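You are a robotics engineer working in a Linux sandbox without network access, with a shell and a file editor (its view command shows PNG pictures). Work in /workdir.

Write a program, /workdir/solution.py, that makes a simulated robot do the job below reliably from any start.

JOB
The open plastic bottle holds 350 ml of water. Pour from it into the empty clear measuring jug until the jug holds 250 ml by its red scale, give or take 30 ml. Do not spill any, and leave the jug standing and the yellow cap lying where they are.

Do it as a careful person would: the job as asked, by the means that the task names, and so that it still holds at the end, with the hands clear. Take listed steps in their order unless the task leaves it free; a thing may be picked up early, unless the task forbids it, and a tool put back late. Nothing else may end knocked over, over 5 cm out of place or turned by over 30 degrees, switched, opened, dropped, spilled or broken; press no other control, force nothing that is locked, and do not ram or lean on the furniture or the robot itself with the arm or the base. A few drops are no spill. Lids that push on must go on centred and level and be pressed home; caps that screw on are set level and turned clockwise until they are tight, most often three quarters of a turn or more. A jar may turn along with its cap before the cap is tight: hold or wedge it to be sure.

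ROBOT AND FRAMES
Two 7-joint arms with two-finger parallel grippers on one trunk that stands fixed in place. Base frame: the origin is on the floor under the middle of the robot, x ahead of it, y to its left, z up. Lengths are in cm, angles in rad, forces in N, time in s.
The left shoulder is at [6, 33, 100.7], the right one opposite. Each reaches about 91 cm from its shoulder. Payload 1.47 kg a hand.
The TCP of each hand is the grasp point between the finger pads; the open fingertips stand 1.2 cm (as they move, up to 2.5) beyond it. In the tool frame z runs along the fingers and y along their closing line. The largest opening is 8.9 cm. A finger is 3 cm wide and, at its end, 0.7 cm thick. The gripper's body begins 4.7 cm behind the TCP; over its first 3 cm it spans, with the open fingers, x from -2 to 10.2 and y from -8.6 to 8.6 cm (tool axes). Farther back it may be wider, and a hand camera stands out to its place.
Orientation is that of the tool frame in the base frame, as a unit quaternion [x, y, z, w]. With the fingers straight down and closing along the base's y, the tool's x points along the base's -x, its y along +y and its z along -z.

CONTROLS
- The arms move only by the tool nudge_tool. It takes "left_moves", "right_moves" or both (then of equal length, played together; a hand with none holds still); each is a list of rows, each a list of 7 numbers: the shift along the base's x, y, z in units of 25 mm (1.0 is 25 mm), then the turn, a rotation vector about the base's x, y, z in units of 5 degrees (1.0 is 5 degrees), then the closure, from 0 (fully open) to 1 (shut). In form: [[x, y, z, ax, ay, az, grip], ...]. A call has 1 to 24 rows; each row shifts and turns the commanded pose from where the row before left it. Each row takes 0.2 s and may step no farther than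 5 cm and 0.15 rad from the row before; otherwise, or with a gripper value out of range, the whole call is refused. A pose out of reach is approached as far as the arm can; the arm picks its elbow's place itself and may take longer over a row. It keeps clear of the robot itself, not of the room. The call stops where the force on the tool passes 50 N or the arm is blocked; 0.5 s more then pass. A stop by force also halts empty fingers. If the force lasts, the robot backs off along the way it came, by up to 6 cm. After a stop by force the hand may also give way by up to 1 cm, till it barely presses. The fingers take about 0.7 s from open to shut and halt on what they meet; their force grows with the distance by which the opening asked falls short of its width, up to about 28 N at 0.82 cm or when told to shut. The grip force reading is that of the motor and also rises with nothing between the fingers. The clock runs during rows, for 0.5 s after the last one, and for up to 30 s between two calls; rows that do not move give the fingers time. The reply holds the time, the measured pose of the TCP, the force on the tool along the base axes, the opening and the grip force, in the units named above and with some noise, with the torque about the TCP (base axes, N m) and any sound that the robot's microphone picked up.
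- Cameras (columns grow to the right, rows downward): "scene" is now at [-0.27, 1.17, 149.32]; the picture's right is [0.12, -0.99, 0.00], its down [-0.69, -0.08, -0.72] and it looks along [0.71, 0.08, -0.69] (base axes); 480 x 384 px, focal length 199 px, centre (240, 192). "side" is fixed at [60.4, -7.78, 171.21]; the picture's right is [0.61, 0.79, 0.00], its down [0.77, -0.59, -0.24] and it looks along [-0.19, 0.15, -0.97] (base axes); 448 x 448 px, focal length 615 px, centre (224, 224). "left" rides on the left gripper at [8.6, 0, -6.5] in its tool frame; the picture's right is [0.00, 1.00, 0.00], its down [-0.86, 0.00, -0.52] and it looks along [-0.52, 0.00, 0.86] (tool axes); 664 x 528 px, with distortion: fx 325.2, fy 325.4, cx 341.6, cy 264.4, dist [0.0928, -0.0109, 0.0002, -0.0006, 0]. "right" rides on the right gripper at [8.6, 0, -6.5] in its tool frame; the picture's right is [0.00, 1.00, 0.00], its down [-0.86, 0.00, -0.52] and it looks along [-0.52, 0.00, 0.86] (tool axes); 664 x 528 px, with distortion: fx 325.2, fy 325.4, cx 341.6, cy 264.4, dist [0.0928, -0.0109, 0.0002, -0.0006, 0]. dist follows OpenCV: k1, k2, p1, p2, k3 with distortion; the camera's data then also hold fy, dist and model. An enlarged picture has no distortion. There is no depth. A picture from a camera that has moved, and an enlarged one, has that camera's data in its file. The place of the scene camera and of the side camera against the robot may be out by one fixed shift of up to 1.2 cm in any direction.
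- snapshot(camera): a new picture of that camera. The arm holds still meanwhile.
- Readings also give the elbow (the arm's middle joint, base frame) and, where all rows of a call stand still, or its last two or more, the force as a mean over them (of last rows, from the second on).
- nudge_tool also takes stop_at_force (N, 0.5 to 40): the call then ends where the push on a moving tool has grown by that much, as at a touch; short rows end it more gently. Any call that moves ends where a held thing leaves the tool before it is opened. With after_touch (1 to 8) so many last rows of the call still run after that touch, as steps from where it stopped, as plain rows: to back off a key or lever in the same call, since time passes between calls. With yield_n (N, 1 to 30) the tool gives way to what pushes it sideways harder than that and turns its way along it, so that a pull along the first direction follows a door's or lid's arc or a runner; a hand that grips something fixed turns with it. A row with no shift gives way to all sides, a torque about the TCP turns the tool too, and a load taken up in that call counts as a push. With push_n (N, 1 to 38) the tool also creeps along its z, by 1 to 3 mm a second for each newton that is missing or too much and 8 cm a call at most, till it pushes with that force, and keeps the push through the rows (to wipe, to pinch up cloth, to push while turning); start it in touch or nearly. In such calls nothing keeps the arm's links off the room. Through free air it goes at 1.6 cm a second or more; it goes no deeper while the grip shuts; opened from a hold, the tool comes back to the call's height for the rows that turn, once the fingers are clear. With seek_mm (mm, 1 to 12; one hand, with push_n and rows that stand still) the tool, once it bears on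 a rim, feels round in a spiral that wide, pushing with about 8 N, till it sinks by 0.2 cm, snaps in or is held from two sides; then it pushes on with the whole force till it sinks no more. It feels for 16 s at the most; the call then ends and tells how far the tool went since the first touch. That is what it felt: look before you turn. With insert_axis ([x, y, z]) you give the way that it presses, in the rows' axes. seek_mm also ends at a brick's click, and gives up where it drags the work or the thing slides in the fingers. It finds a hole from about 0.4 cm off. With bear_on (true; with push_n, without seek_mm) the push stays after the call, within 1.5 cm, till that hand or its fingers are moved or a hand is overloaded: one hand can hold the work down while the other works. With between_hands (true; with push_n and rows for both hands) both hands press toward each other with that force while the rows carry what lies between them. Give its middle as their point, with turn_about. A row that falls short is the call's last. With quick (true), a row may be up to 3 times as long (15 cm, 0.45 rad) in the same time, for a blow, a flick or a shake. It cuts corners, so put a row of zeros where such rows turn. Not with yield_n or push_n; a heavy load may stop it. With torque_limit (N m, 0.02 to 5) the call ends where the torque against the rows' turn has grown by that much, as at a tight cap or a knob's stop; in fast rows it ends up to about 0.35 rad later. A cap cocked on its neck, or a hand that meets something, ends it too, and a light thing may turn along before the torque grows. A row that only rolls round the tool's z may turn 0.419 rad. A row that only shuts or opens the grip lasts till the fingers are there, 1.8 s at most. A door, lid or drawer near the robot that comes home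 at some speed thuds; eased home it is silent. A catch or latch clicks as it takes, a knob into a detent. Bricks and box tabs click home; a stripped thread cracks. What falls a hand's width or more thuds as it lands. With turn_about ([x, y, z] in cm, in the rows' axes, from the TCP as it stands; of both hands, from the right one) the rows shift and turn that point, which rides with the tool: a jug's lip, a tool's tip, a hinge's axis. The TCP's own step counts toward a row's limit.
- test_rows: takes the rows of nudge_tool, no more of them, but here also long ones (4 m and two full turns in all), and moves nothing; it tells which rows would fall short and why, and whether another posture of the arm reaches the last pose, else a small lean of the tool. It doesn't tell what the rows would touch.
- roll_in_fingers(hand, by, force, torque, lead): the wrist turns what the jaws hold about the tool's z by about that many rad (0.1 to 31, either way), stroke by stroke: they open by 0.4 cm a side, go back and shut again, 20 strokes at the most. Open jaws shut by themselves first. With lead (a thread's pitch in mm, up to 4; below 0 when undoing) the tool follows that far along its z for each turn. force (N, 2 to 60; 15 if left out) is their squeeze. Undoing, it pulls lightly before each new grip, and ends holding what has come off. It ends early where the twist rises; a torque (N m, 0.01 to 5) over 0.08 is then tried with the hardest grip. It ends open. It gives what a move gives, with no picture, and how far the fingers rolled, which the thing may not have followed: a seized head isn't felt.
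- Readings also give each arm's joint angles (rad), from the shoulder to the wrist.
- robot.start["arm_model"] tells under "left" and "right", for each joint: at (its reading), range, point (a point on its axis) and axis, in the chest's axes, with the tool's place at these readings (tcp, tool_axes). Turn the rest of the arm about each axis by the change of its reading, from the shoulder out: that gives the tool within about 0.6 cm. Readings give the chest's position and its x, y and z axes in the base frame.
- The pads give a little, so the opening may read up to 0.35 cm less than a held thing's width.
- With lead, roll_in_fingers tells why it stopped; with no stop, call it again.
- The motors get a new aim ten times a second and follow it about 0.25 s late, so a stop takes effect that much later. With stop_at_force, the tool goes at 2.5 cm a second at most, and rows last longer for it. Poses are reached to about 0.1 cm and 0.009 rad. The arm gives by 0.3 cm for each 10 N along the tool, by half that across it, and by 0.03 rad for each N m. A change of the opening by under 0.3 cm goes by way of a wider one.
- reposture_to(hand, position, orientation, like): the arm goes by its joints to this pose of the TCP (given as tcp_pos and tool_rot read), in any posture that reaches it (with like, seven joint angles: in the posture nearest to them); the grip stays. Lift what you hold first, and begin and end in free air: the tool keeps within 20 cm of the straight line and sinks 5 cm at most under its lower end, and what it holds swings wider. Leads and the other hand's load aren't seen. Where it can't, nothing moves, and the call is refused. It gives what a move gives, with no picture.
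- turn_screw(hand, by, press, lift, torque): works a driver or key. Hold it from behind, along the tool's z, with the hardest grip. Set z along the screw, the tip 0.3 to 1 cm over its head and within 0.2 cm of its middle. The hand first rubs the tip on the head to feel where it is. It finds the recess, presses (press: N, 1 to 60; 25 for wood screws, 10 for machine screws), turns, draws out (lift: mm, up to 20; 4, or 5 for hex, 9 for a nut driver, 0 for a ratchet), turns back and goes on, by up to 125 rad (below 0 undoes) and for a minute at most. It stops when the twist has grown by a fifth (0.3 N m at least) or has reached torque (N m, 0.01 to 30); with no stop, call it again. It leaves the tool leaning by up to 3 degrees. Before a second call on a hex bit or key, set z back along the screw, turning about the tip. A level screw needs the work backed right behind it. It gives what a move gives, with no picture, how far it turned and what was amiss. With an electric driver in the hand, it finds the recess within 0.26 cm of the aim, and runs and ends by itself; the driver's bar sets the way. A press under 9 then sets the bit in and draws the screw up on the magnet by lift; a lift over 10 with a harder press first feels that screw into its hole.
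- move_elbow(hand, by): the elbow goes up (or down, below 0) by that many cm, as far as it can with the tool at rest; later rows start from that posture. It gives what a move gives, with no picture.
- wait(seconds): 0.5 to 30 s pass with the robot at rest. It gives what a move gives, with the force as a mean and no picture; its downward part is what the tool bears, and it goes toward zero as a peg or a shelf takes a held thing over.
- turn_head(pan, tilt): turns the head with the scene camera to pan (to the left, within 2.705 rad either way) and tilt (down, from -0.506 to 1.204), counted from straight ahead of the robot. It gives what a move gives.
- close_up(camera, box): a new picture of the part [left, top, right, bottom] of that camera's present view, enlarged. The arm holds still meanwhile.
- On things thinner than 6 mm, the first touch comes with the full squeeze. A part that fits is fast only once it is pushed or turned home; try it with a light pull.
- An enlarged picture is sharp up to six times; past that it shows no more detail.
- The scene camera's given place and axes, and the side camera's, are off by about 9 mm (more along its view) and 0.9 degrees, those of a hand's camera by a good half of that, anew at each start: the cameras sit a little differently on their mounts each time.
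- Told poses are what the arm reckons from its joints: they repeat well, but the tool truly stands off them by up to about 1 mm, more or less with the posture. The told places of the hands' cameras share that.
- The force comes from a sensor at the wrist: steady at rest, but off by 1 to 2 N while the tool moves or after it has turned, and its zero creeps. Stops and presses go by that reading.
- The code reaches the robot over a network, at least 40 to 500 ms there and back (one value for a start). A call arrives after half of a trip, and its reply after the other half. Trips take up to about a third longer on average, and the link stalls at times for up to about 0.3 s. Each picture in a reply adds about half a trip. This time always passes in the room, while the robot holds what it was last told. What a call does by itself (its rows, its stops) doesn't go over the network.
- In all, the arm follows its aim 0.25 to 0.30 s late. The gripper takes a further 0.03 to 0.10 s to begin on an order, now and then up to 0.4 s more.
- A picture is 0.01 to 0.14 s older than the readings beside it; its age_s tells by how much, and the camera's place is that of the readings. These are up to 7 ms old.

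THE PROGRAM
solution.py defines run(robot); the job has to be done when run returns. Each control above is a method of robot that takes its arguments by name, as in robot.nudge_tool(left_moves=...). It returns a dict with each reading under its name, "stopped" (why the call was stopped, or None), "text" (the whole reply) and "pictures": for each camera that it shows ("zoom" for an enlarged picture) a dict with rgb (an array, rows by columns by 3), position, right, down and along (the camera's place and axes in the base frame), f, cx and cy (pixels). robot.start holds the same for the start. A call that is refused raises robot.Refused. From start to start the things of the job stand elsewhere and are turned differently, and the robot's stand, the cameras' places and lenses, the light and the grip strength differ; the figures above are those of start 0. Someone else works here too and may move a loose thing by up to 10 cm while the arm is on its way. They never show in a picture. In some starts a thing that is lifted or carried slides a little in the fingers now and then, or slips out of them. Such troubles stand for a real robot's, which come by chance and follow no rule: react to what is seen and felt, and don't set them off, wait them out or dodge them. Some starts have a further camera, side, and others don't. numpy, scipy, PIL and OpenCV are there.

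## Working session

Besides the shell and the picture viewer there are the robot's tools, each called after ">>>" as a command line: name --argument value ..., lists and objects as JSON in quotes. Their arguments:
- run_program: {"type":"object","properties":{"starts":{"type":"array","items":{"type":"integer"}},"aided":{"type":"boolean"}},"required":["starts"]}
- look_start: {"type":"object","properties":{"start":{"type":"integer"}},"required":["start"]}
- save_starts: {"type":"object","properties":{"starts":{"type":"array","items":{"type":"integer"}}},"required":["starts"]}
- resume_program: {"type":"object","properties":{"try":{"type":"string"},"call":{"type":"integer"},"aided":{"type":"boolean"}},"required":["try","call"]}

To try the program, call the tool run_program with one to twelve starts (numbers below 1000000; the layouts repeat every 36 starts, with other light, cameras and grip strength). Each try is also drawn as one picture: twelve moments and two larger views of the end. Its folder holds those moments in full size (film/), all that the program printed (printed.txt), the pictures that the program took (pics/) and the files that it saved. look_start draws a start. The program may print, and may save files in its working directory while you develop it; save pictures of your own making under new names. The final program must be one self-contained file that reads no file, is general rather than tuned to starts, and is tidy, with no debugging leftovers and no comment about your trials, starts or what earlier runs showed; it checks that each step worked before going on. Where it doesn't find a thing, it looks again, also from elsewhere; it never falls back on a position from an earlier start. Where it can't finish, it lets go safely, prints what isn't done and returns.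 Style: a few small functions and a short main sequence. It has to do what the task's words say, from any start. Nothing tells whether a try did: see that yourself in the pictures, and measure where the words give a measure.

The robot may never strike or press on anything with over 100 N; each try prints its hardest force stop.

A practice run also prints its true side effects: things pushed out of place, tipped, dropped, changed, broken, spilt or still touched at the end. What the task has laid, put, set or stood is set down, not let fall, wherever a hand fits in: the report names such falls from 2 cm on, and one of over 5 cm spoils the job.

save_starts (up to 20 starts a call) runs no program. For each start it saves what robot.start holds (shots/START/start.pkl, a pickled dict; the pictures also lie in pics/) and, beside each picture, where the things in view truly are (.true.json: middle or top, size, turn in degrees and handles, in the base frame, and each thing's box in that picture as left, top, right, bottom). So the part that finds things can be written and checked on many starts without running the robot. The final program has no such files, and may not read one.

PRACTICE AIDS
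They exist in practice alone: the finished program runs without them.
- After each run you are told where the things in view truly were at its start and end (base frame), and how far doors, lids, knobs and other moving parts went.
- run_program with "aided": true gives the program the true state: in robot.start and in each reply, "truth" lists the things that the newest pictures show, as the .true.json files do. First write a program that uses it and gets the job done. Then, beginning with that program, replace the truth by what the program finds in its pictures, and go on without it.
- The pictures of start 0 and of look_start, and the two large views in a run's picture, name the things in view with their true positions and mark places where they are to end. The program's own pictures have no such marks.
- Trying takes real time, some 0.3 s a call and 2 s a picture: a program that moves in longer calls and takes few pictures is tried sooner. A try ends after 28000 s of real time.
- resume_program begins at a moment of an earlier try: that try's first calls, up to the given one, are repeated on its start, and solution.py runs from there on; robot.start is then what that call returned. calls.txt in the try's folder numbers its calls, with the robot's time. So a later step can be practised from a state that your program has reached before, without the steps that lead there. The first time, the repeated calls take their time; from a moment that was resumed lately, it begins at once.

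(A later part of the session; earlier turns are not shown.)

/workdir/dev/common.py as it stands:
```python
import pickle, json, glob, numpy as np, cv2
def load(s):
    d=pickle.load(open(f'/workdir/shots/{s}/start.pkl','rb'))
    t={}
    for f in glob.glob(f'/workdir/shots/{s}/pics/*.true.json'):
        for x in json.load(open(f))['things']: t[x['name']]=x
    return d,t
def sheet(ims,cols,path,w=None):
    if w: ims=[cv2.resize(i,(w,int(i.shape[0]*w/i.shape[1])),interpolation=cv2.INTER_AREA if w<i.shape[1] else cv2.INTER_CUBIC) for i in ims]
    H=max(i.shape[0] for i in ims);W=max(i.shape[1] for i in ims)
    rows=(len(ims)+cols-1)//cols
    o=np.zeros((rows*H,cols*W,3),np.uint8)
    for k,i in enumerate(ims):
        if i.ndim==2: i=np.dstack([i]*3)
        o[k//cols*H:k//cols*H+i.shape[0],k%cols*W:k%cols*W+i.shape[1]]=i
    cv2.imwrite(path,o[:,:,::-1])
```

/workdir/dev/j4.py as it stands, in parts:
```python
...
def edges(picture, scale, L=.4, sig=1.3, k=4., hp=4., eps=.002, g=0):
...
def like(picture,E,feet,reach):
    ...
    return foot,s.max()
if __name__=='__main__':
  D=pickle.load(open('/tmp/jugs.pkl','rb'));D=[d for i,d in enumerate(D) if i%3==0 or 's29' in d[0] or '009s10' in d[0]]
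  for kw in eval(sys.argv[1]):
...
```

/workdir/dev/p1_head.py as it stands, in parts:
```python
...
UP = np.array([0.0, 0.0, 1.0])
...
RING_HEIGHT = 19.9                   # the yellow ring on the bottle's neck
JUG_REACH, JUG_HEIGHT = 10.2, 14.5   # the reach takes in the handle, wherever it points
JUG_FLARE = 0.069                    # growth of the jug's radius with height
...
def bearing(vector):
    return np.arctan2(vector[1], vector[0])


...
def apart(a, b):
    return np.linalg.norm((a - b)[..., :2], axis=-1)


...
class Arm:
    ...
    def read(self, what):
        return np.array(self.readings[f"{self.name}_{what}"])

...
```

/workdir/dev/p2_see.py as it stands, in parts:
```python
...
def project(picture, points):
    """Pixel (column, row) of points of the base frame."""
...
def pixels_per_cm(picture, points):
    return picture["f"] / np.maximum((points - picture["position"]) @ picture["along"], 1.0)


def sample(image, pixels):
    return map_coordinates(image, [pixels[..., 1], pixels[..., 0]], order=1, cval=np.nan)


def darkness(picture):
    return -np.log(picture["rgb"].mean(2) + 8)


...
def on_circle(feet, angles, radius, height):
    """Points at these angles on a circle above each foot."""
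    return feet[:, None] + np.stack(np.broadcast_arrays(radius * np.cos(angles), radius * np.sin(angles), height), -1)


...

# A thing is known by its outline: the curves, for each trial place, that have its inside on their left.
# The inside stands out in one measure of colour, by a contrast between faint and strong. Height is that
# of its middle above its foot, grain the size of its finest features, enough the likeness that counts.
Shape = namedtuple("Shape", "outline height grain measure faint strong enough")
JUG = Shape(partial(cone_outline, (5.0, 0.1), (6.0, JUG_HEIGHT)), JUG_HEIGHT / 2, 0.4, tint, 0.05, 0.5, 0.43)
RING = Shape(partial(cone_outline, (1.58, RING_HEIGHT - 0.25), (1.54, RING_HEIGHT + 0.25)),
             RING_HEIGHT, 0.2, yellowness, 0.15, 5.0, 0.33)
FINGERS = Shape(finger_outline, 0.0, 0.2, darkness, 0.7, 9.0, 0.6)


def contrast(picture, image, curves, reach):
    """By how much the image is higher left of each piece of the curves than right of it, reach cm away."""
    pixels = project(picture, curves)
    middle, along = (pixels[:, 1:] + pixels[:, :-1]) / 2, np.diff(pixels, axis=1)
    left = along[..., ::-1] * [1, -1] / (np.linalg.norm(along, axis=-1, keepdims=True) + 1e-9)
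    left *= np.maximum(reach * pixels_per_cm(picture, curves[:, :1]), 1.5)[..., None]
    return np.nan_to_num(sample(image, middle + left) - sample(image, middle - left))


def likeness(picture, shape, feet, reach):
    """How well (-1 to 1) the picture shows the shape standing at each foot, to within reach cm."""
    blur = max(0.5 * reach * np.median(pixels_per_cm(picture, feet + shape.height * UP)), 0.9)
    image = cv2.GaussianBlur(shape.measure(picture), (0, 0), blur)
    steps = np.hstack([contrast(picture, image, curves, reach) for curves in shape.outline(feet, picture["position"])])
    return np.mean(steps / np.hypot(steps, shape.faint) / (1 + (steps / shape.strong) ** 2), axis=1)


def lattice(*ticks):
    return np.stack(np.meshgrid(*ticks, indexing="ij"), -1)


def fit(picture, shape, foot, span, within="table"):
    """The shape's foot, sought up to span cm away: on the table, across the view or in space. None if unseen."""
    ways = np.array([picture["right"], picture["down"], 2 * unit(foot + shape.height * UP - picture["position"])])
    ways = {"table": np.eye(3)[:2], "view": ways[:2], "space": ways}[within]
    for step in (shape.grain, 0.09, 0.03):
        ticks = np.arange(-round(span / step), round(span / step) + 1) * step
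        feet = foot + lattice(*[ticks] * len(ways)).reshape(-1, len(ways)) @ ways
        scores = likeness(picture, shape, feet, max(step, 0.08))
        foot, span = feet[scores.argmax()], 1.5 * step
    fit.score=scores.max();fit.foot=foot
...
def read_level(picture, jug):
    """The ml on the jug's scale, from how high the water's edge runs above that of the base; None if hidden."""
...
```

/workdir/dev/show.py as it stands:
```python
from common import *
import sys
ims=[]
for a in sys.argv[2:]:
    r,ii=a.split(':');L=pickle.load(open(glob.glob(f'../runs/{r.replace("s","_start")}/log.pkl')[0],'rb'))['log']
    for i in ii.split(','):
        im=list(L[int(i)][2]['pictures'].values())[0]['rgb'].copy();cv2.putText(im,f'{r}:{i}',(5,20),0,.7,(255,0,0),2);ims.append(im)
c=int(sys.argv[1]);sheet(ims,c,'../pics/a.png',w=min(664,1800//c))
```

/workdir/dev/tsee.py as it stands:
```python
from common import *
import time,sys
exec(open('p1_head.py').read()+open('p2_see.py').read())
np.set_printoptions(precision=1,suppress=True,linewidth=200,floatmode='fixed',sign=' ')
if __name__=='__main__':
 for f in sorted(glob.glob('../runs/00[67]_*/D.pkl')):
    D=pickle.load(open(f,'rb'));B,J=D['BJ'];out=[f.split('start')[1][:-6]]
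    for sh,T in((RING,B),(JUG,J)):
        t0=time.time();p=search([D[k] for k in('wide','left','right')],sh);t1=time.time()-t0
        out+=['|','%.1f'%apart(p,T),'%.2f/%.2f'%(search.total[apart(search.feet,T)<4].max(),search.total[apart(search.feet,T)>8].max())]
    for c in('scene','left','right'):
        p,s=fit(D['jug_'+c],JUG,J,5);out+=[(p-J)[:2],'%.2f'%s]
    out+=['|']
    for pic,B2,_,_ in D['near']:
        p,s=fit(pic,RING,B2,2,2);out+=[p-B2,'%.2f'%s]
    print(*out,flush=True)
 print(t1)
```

View /workdir/pics/a.png

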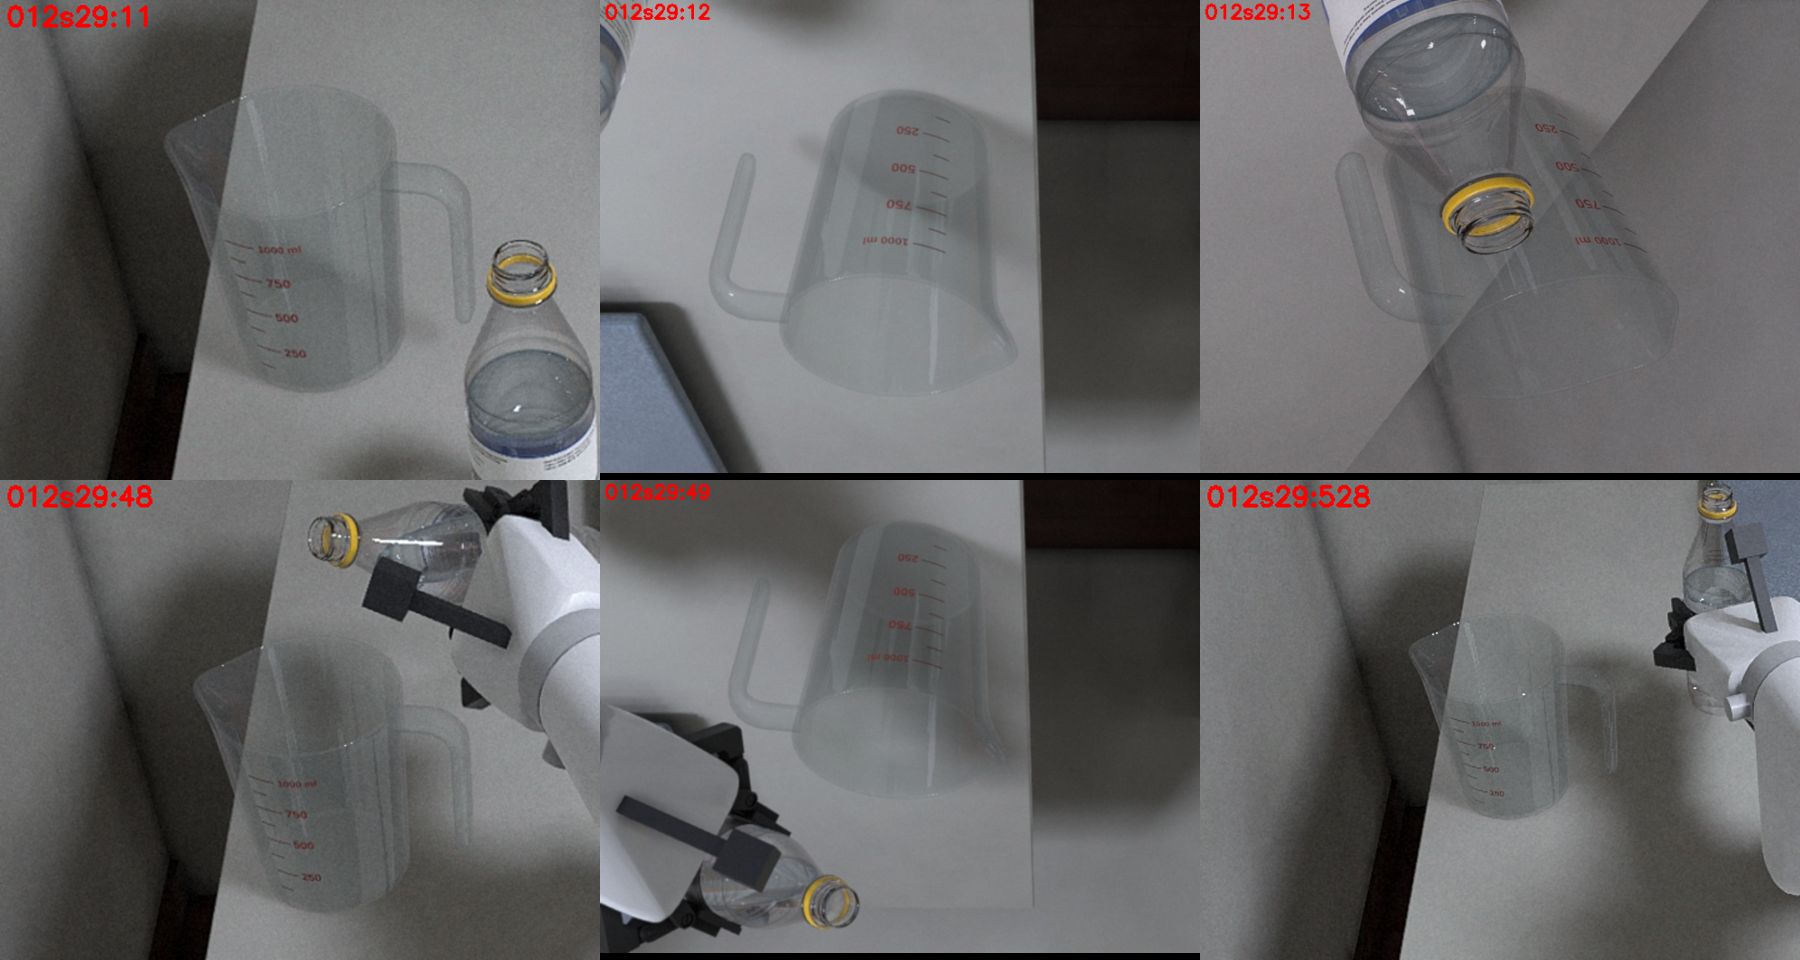

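```bash
cd /workdir/dev; (timeout 560 python j4.py "[dict(L=.8,k=4)]" > /tmp/a1.txt &  timeout 560 python j4.py "[dict(L=.6,k=3,sig=1.8,hp=6)]" > /tmp/a2.txt; wait); cat /tmp/a1.txt /tmp/a2.txt
```

```text
{'L': 0.8, 'k': 4} true [ 0.21  0.29  0.35  0.46  0.54] false [ 0.29  0.36  0.38  0.42] wins 0.984 0.31s
    012s31:15 0.10 012s32:15 0.15 011s22:15 0.19 011s10:15 0.19 009s13:15 0.22 009s10:15 0.24 012s34:15 0.27 009s13:75 0.28 011s16:15 0.28 012s31:92 0.29 011s17:15 0.30 009s13:43 0.30 012s31:27 0.30 011s14:27 0.32
   s29 [ 0.42  0.56  0.65  0.46  0.46  0.44  0.40  0.61  0.53  0.65  0.38  0.52  0.65  0.42  0.62  0.61]
{'L': 0.6, 'k': 3, 'sig': 1.8, 'hp': 6} true [ 0.25  0.32  0.39  0.48  0.56] false [ 0.32  0.38  0.42  0.44] wins 0.989 0.30s
    012s31:15 0.15 012s32:15 0.18 011s22:15 0.21 011s10:15 0.24 009s13:15 0.26 009s10:15 0.27 012s34:15 0.30 009s13:75 0.31 009s13:43 0.31 011s16:15 0.32 011s14:27 0.33 011s17:15 0.33 012s28:44 0.34 012s31:27 0.35
   s29 [ 0.48  0.59  0.68  0.49  0.49  0.47  0.42  0.62  0.55  0.66  0.39  0.55  0.65  0.46  0.64  0.62]
```

```bash
cd /workdir/dev; python show.py 4 012s31:15,92,27 012s32:15 011s22:15 011s10:15 009s13:15,75,43 009s10:15 012s34:15 011s16:15 011s17:15 011s14:27 012s28:44
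```

```text
(no output)
```

View /workdir/pics/a.png

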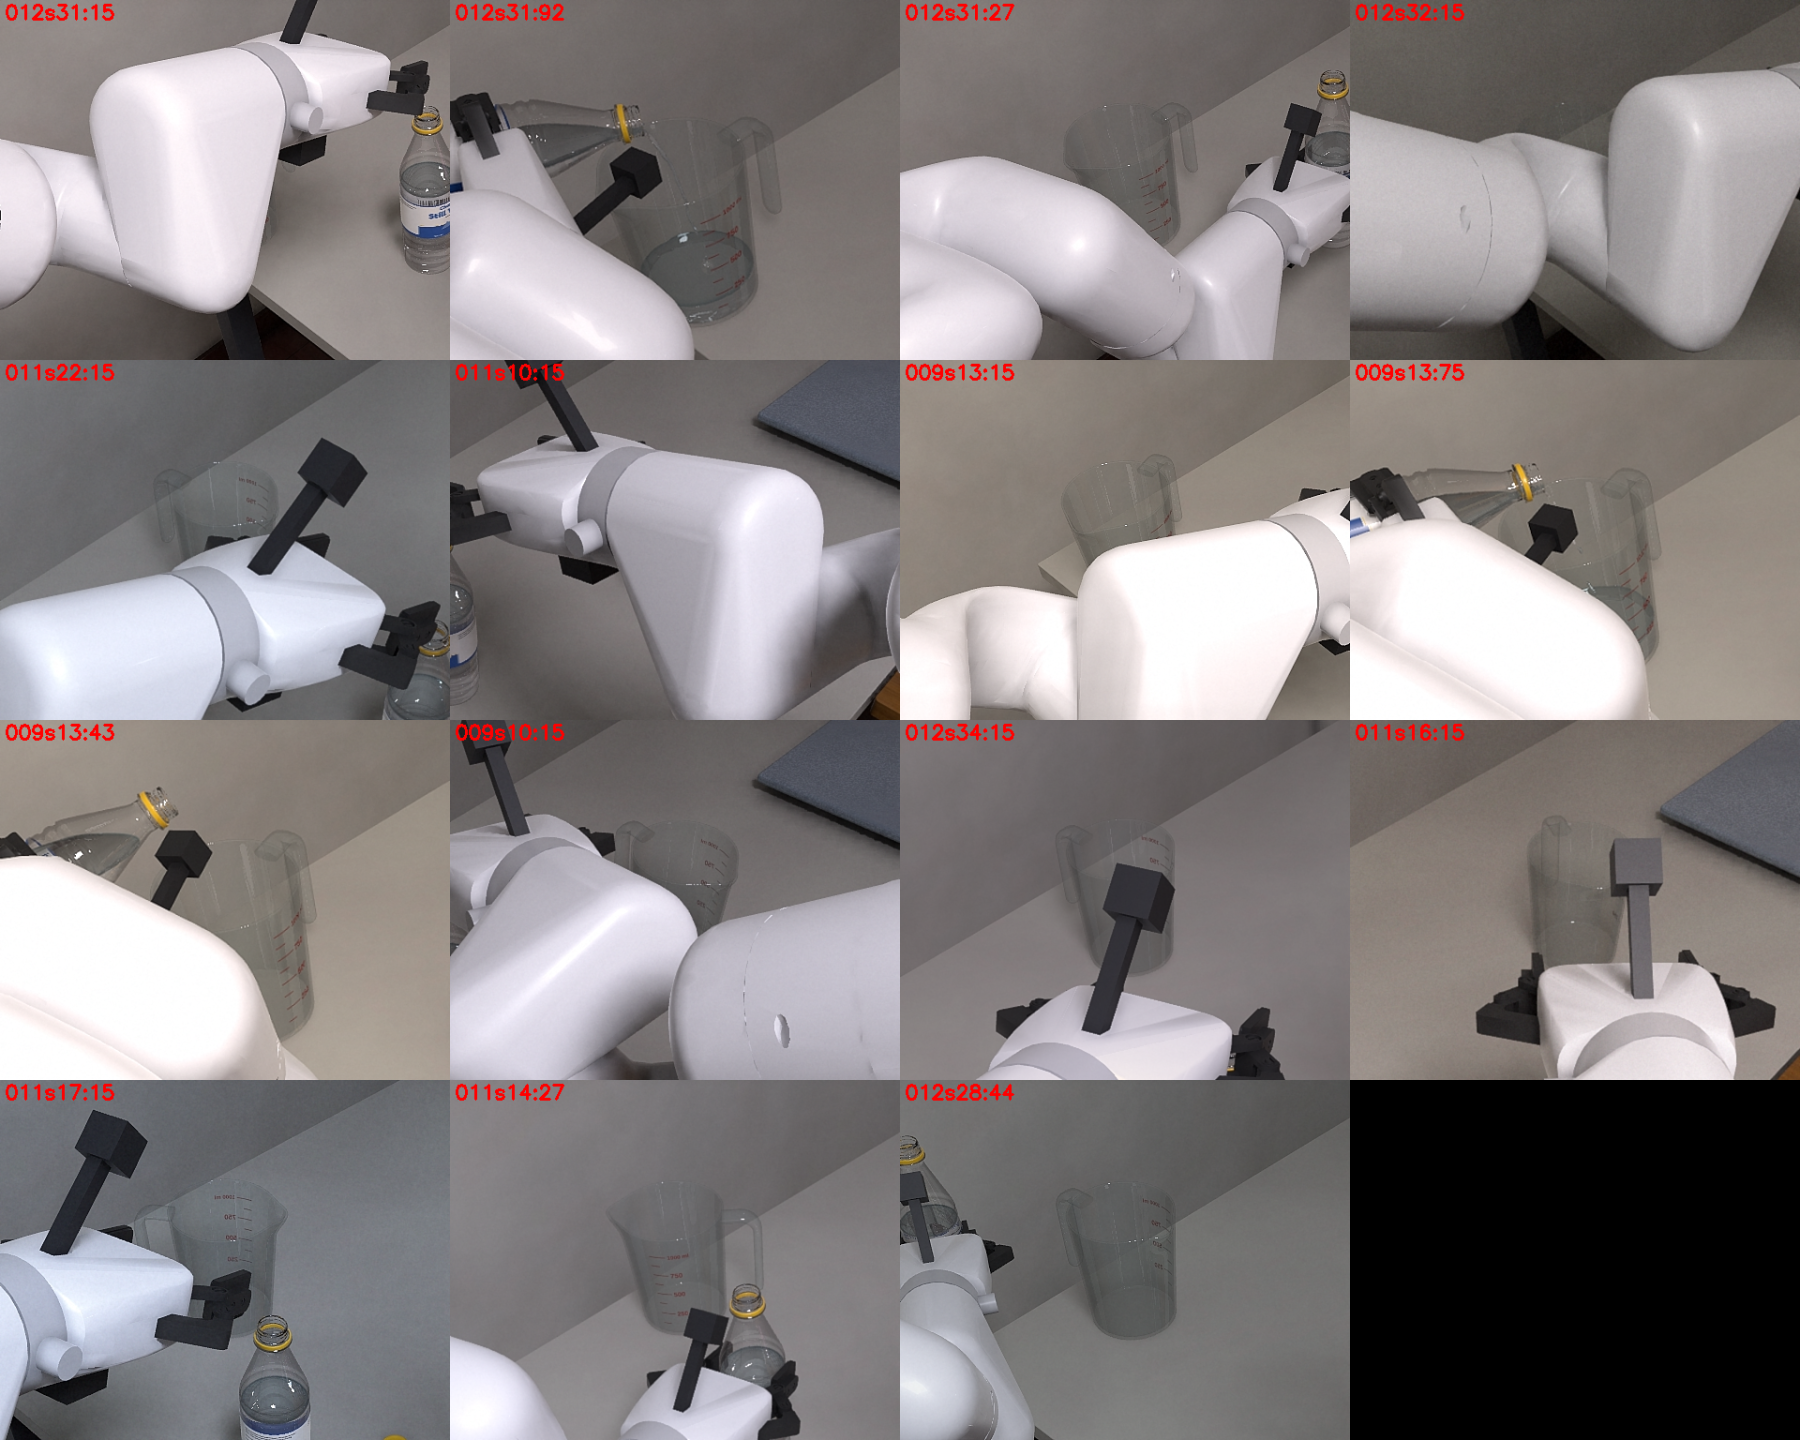

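```bash
cd /workdir/dev; cat > j5.py <<'E'
from j4 import *
def both(pic,E,feet,step,w):
    return w*like(pic,E,feet,max(.6*step,.1))+(1-w)*likeness(pic,JUG,feet,max(step,.08))
def fit3(pic,E,foot,span,w,excl=None):
    for step in(.4,.1):
        t=np.arange(-round(span/step),round(span/step)+1)*step;feet=foot+lattice(t,t,[0]).reshape(-1,3)
        if excl is not None and step>.3: feet=feet[apart(feet,excl)>3]
        s=both(pic,E,feet,step,w);foot,span=feet[s.argmax()],1.5*step
    return foot,s.max()
if __name__=='__main__':
  D=pickle.load(open('/tmp/jugs.pkl','rb'));D=[d for i,d in enumerate(D) if i%3==0 or 's29' in d[0] or '009s10' in d[0]]
  for w,kw in eval(sys.argv[1]):
    R=[];t0=time.time()
    for name,cam,pic,J in D:
        E=edges(pic,pixels_per_cm(pic,J+7*UP),**kw);f,a=fit3(pic,E,J,2.8,w);f2,b=fit3(pic,E,J,12,w,f);f3,c=fit3(pic,E,J,12,w);R.append((a,b,apart(f2,f),c,apart(f3,f)))
    R=np.array(R);o=np.argsort(R[:,0])[:14]
    print(w,kw,'true',np.percentile(R[:,0],[2,5,10,25,50]),'false',np.percentile(R[:,1],[50,90,98,100]),'wins',(R[:,0]>R[:,1]).mean().round(3),'%.2fs'%((time.time()-t0)/len(D)))
    print('   ',*['%s %.2f'%(D[i][0],R[i,0]) for i in o],flush=True)
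    print('   wrong',*['%s %.2f/%.2f'%(D[i][0],R[i,3],R[i,0]) for i in np.nonzero(R[:,4]>.6)[0]],flush=True)
    print('   s29',R[[i for i,d in enumerate(D) if 's29' in d[0]],0])
E
(timeout 570 python j5.py "[(.5,dict(L=.6,k=3,sig=1.8,hp=6)),(1,dict(L=.8,k=3,sig=1.8,hp=6))]" > /tmp/a1.txt &  timeout 570 python j5.py "[(.7,dict(L=.6,k=3,sig=1.8,hp=6)),(1,dict(L=.8,k=4,sig=1.8,hp=6,eps=.0005))]" > /tmp/a2.txt; wait); cat /tmp/a1.txt /tmp/a2.txt
```

```text
0.5 {'L': 0.6, 'k': 3, 'sig': 1.8, 'hp': 6} true [ 0.28  0.38  0.44  0.52  0.58] false [ 0.25  0.30  0.40  0.43] wins 0.984 0.50s
    012s31:15 0.13 011s10:15 0.14 012s32:15 0.15 011s22:15 0.25 009s10:15 0.29 009s13:75 0.29 009s13:15 0.30 009s13:43 0.34 012s34:15 0.35 012s29:35 0.38 012s29:175 0.39 012s29:187 0.39 012s29:48 0.39 011s17:15 0.40
   wrong 009s13:75 0.27/0.29 012s28:44 0.53/0.42 012s31:15 0.17/0.13 012s32:15 0.17/0.15 012s34:15 0.44/0.35 012s34:43 0.55/0.46
   s29 [ 0.46  0.53  0.64  0.48  0.49  0.48  0.38  0.51  0.39  0.52  0.39  0.39  0.52  0.46  0.65  0.51]
1 {'L': 0.8, 'k': 3, 'sig': 1.8, 'hp': 6} true [ 0.26  0.35  0.44  0.54  0.61] false [ 0.34  0.40  0.45  0.47] wins 0.989 0.54s
    012s31:15 0.15 012s32:15 0.19 011s22:15 0.24 011s10:15 0.24 009s13:15 0.27 009s10:15 0.29 009s13:75 0.32 009s13:43 0.33 012s34:15 0.34 011s16:15 0.34 011s17:15 0.36 012s31:92 0.37 012s31:27 0.37 011s14:27 0.38
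   wrong 011s22:15 0.22/0.24 012s28:44 0.57/0.39 012s31:15 0.21/0.15 012s32:15 0.28/0.19 012s34:11 0.64/0.55 012s34:15 0.40/0.34
   s29 [ 0.51  0.62  0.71  0.54  0.54  0.51  0.46  0.66  0.57  0.69  0.43  0.57  0.68  0.50  0.69  0.66]
0.7 {'L': 0.6, 'k': 3, 'sig': 1.8, 'hp': 6} true [ 0.26  0.36  0.43  0.51  0.57] false [ 0.26  0.32  0.39  0.43] wins 0.984 0.50s
    012s31:15 0.11 011s10:15 0.15 012s32:15 0.16 011s22:15 0.23 009s10:15 0.28 009s13:15 0.28 009s13:75 0.30 009s13:43 0.32 012s34:15 0.33 011s16:15 0.36 011s17:15 0.36 012s29:175 0.37 012s29:35 0.38 012s28:44 0.39
   wrong 009s13:75 0.27/0.30 012s31:15 0.15/0.11 012s32:15 0.18/0.16 012s34:15 0.40/0.33
   s29 [ 0.47  0.55  0.66  0.49  0.49  0.48  0.38  0.55  0.44  0.57  0.37  0.45  0.56  0.46  0.65  0.55]
1 {'L': 0.8, 'k': 4, 'sig': 1.8, 'hp': 6, 'eps': 0.0005} true [ 0.21  0.28  0.36  0.45  0.52] false [ 0.28  0.35  0.38  0.41] wins 0.989 0.54s
    012s31:15 0.13 012s32:15 0.15 011s22:15 0.18 011s10:15 0.20 009s13:15 0.22 009s10:15 0.23 009s13:75 0.26 009s13:43 0.27 012s34:15 0.27 011s16:15 0.28 011s17:15 0.29 011s14:27 0.29 012s31:92 0.30 012s31:27 0.30
   wrong 011s22:15 0.17/0.18 012s31:15 0.18/0.13 012s32:15 0.23/0.15 012s34:11 0.57/0.48 012s34:15 0.32/0.27
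   s29 [ 0.41  0.54  0.66  0.45  0.45  0.43  0.38  0.59  0.49  0.63  0.35  0.48  0.62  0.41  0.61  0.58]
```

```bash
cd /workdir/dev; mkdir -p bak2; cp p?_*.py dev_tail.py bak2/; python - <<'E'
s=open('p2_see.py').read()
a=s.index('# A thing is known by its outline');b=s.index('def contrast(')
s=s[:a]+'''# A thing is known by its outline: the curves, for each trial place, that have its inside on their left.
# The inside stands out in one measure of colour, by a contrast between faint and strong; a clear thing
# may also look the other way round, against shadow. Height is that of its middle above its foot, grain
# the size of its finest features, enough the likeness that counts.
Shape = namedtuple("Shape", "outline height grain measure faint strong enough clear", defaults=[False])
JUG = Shape(partial(cone_outline, (5.0, 0.1), (6.0, JUG_HEIGHT)), JUG_HEIGHT / 2, 0.4, tint, 0.05, 0.5, 0.35, True)
RING = Shape(partial(cone_outline, (1.58, RING_HEIGHT - 0.25), (1.54, RING_HEIGHT + 0.25)),
             RING_HEIGHT, 0.2, yellowness, 0.15, 5.0, 0.33)
FINGERS = Shape(finger_outline, 0.0, 0.2, darkness, 0.7, 9.0, 0.6)


def pieces(picture, curves):
    """Middle and direction, in the picture, of each piece of the curves."""
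    pixels = project(picture, curves)
    along = np.diff(pixels, axis=1)
    return pixels[:, :-1] + along / 2, np.arctan2(along[..., 1], along[..., 0])


def contrast(picture, image, curves, reach):
    """By how much the image is higher left of each piece of the curves than right of it, reach cm away."""
    middle, angle = pieces(picture, curves)
    left = np.stack([np.sin(angle), -np.cos(angle)], -1)
    left *= np.maximum(reach * pixels_per_cm(picture, curves[:, :1]), 1.5)[..., None]
    return np.nan_to_num(sample(image, middle + left) - sample(image, middle - left))


def fine_edges(picture, length):
    """For each of 16 directions, how plainly (0 to 1) each pixel lies on a sharp edge of about that length."""
    image = darkness(picture).astype(np.float32)
    image -= cv2.GaussianBlur(image, (0, 0), 6)
    x, y = np.meshgrid(*[np.arange(-int(2 * length), int(2 * length) + 1)] * 2)
    edges = []
    for angle in np.arange(16) * np.pi / 16:
        along, across = x * np.cos(angle) + y * np.sin(angle), y * np.cos(angle) - x * np.sin(angle)
        kernel = across * np.exp(-(across / 1.8) ** 2 / 2 - (along / length) ** 2 / 2)
        edges.append(abs(cv2.filter2D(image, -1, kernel / abs(kernel).sum())))
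    clutter = 3 * cv2.GaussianBlur(np.mean(edges, axis=0), (0, 0), length) + 0.001
    return [edge ** 2 / (edge ** 2 + clutter ** 2) for edge in edges]


def sharpness(picture, outline, scale, reach):
    """How much of each outline runs within reach cm of a sharp edge, whichever side of it is the darker."""
    slack = int(0.6 * max(reach, 0.17) * scale)
    edges = np.array([cv2.blur(cv2.dilate(edge, np.ones((2 * slack + 1,) * 2)), (slack | 1,) * 2)
                      for edge in fine_edges(picture, max(0.7 * scale, 3))])
    middle, angle = map(np.hstack, zip(*(pieces(picture, curves) for curves in outline)))
    return map_coordinates(edges, [np.round(angle * 16 / np.pi) % 16, middle[..., 1], middle[..., 0]], order=0).mean(1)


def likeness(picture, shape, feet, reach):
    """How well (up to 1) the picture shows the shape standing at each foot, to within reach cm."""
    outline, scale = shape.outline(feet, picture["position"]), np.median(pixels_per_cm(picture, feet + shape.height * UP))
    image = cv2.GaussianBlur(shape.measure(picture), (0, 0), max(0.5 * reach * scale, 0.9))
    steps = np.hstack([contrast(picture, image, curves, reach) for curves in outline])
    score = np.mean(steps / np.hypot(steps, shape.faint) / (1 + (steps / shape.strong) ** 2), axis=1)
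    return 0.4 * score + 0.6 * sharpness(picture, outline, scale, reach) if shape.clear else score


'''+s[s.index('def lattice('):]
open('p2_see.py','w').write(s)
E
cat > j6.py <<'E'
from tsee import *
np.set_printoptions(precision=2)
D=pickle.load(open('/tmp/jugs.pkl','rb'))[int(sys.argv[1])::2];R=[];t0=time.time()
for name,cam,pic,J in D:
    fit(pic,JUG,J,12);s,f=fit.score,fit.foot
    m=read_level(pic,f);R.append((name,cam,s,f,J,m,read_level.info))
print((time.time()-t0)/len(D));pickle.dump(R,open(f'/tmp/j6_{sys.argv[1]}.pkl','wb'))
E
export OMP_NUM_THREADS=1; (timeout 570 python j6.py 0 & timeout 570 python j6.py 1; wait)
cat > j7.py <<'E'
from tsee import *
np.set_printoptions(precision=2)
R=sorted(pickle.load(open('/tmp/j6_0.pkl','rb'))+pickle.load(open('/tmp/j6_1.pkl','rb')),key=lambda r:r[2])
grp={}
for r in R: grp.setdefault((r[0].split(':')[0],r[1]),[]).append(r[3]-r[4])
for r in R:
    d=apart(r[3]-r[4],np.median(grp[(r[0].split(':')[0],r[1])],axis=0))
    if r[2]<.46 or d>.5 or 's29' in r[0]: print(r[0],r[1],'%.2f d %.1f'%(r[2],d),r[5] and round(r[5]),np.array(r[6]))
E
python j7.py
```

```text
0.7733443453292216
0.8055570894036411
012s27:15 scene 0.14 d 12.7 None [ 2.00  0.98  0.11  0.55  4.74]
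011s19:15 scene 0.14 d 10.5 None [ 1.00  0.98  0.28  0.35  1.86]
011s10:15 scene 0.15 d 2.0 None [ 4.00  1.01  0.00  0.16  4.50]
009s12:15 scene 0.16 d 12.4 None [ 4.00  0.95  0.25  0.56  4.23]
012s31:15 scene 0.16 d 6.8 None [ 1.00 -0.37  0.20  0.30  5.43]
012s23:15 scene 0.17 d 14.8 None [ 1.00  0.08  0.67  0.70  3.66]
012s32:15 scene 0.19 d 7.5 None [ 4.00  1.01  0.00  0.02  0.39]
012s28:15 scene 0.23 d 15.2 None [ 1.00  0.11  0.16  0.51  5.04]
011s22:15 scene 0.25 d 0.2 None [ 4.00  0.74  0.12  0.43  4.56]
009s13:75 scene 0.28 d 11.1 None [ 0.00 -0.04  0.57  0.43  2.70]
009s10:15 scene 0.30 d 0.0 None [ 2.00  1.01  0.00  0.19  4.98]
009s13:15 scene 0.30 d 0.0 None [ 4.00  1.01 -0.00  0.16  0.30]
012s25:15 scene 0.33 d 0.1 0.0 [ 0.00 -0.85  0.97  0.23  2.91]
011s14:15 scene 0.33 d 0.2 0.0 [ 2.00  0.35  0.92  0.47  0.96]
009s13:51 scene 0.34 d 0.1 None [ 4.00  0.35  0.25  0.11  5.31]
009s13:47 scene 0.34 d 0.0 None [ 4.00  0.35  0.32  0.14  3.66]
009s13:43 scene 0.34 d 0.0 None [ 4.00  0.26  0.46  0.16  5.28]
012s27:16 right 0.35 d 0.1 None [ 2.00  0.02  0.42  0.59  4.17]
009s13:38 scene 0.35 d 0.1 None [ 4.00  0.35  0.40  0.15  3.60]
009s13:28 scene 0.35 d 0.0 None [ 4.00  0.50  0.01  0.19  4.29]
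011s16:15 scene 0.39 d 0.1 None [ 4.00  0.98  0.43  0.58  0.75]
011s17:15 scene 0.39 d 0.5 171 [ 1.00 -0.58  0.84  0.80  2.55]
009s5:15 scene 0.39 d 0.1 None [ 0.00  0.98  0.18  0.48  5.01]
012s29:35 scene 0.40 d 0.3 0.0 [ 4.00 -0.07  1.21  0.25  1.59]
012s29:175 scene 0.40 d 0.3 0.0 [ 3.00  0.08  1.20  0.32  2.49]
011s19:28 scene 0.41 d 0.2 None [ 0.00  0.50  0.34  0.26  2.43]
012s31:92 scene 0.42 d 0.1 168 [ 3.00  0.38  1.04  1.31  2.52]
012s29:48 scene 0.43 d 0.2 None [ 1.00  0.32  0.62  0.36  2.31]
012s31:27 scene 0.43 d 0.2 None [ 4.00  0.65  0.45  0.31  3.66]
012s29:187 scene 0.43 d 0.2 None [ 1.00  0.38  0.62  0.37  2.43]
012s31:104 scene 0.43 d 0.1 234 [ 2.00  0.41  1.15  1.53  3.36]
011s17:26 scene 0.43 d 0.0 None [ 3.00 -0.46  0.55  0.26  5.37]
012s34:15 scene 0.43 d 0.2 0.0 [ 4.00 -0.16  0.83  0.29  5.79]
009s10:213 scene 0.44 d 0.0 None [ 0.00  0.98  0.20  0.38  4.41]
011s15:15 scene 0.44 d 0.2 None [ 3.00  0.44  0.54  0.25  0.87]
012s32:16 right 0.45 d 0.3 0.0 [ 2.00  0.20  1.07  0.42  3.54]
009s9:18 scene 0.45 d 0.2 0.0 [ 1.00  0.08  1.30  0.27  4.95]
009s9:31 scene 0.46 d 0.2 0.0 [ 2.00 -0.25  1.32  0.21  3.75]
011s14:27 scene 0.46 d 0.1 None [ 3.00  0.11  0.59  0.31  4.11]
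012s32:19 scene 0.46 d 0.1 0.0 [ 4.00  0.38  0.92  0.46  3.69]
012s29:234 scene 0.48 d 0.1 0.0 [ 1.00  0.02  1.08  0.26  2.40]
012s28:19 scene 0.48 d 0.6 None [ 2.00 -0.43  0.68  0.17  5.58]
012s29:10 right 0.48 d 0.0 None [ 2.00 -0.01  0.54  0.31  2.55]
012s29:26 scene 0.50 d 0.1 0.0 [ 2.00 -0.04  1.14  0.28  1.44]
012s29:15 scene 0.51 d 0.1 0.0 [ 4.00 -0.04  1.10  0.25  2.46]
012s29:18 scene 0.51 d 0.1 0.0 [ 3.00 -0.07  1.21  0.24  3.84]
012s29:188 left 0.54 d 0.3 None [ 4.00  0.20  0.69  0.55  3.57]
012s29:585 left 0.55 d 0.0 0.0 [ 2.00  0.05  1.07  0.33  3.63]
012s29:36 left 0.55 d 0.2 0.0 [ 1.00  0.17  1.05  0.37  3.66]
012s29:49 left 0.55 d 0.2 None [ 0.00 -0.10  0.69  0.51  3.75]
012s29:11 scene 0.56 d 0.1 0.0 [ 1.00  0.17  1.10  0.31  2.43]
012s29:12 left 0.66 d 0.1 0.0 [ 2.00  0.05  1.06  0.36  3.54]
012s29:278 left 0.67 d 0.0 0.0 [ 1.00  0.02  0.92  0.31  3.75]
```

```bash
cd /workdir/dev; cat > j8.py <<'E'
from tsee import *
D={d[0]:d for d in pickle.load(open('/tmp/jugs.pkl','rb'))}
R={r[0]:r for r in pickle.load(open('/tmp/j6_0.pkl','rb'))+pickle.load(open('/tmp/j6_1.pkl','rb'))}
ims=[]
for n in sys.argv[1:]:
    pic,f=D[n][2],R[n][3];front=bearing(pic['position']-f)
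    h=np.arange(5,-1.5,-.03);P=on_circle(f+h[:,None]*UP,front+np.linspace(-1.3,1.3,440),5+JUG_FLARE*h[:,None],0.)
    px=project(pic,P);im=np.dstack([sample(pic['rgb'][...,k].astype(float),px) for k in range(3)]);lo,hi=np.nanpercentile(im,[1,99])
    im=np.nan_to_num(np.clip((im-lo)/(hi-lo),0,1)*255).astype(np.uint8).copy();cv2.putText(im,n,(5,15),0,.5,(255,0,0),1);im[167,::20]=[255,255,0];ims.append(im)
sheet(ims,4,'../pics/a.png')
E
python j8.py 012s29:48 012s29:49 012s29:35 012s29:36 012s29:11 012s29:12 012s29:10 012s29:278 012s31:92 012s31:104 009s13:47 011s17:15 012s28:19 012s27:16 012s32:16 012s32:19
```

```text
(no output)
```

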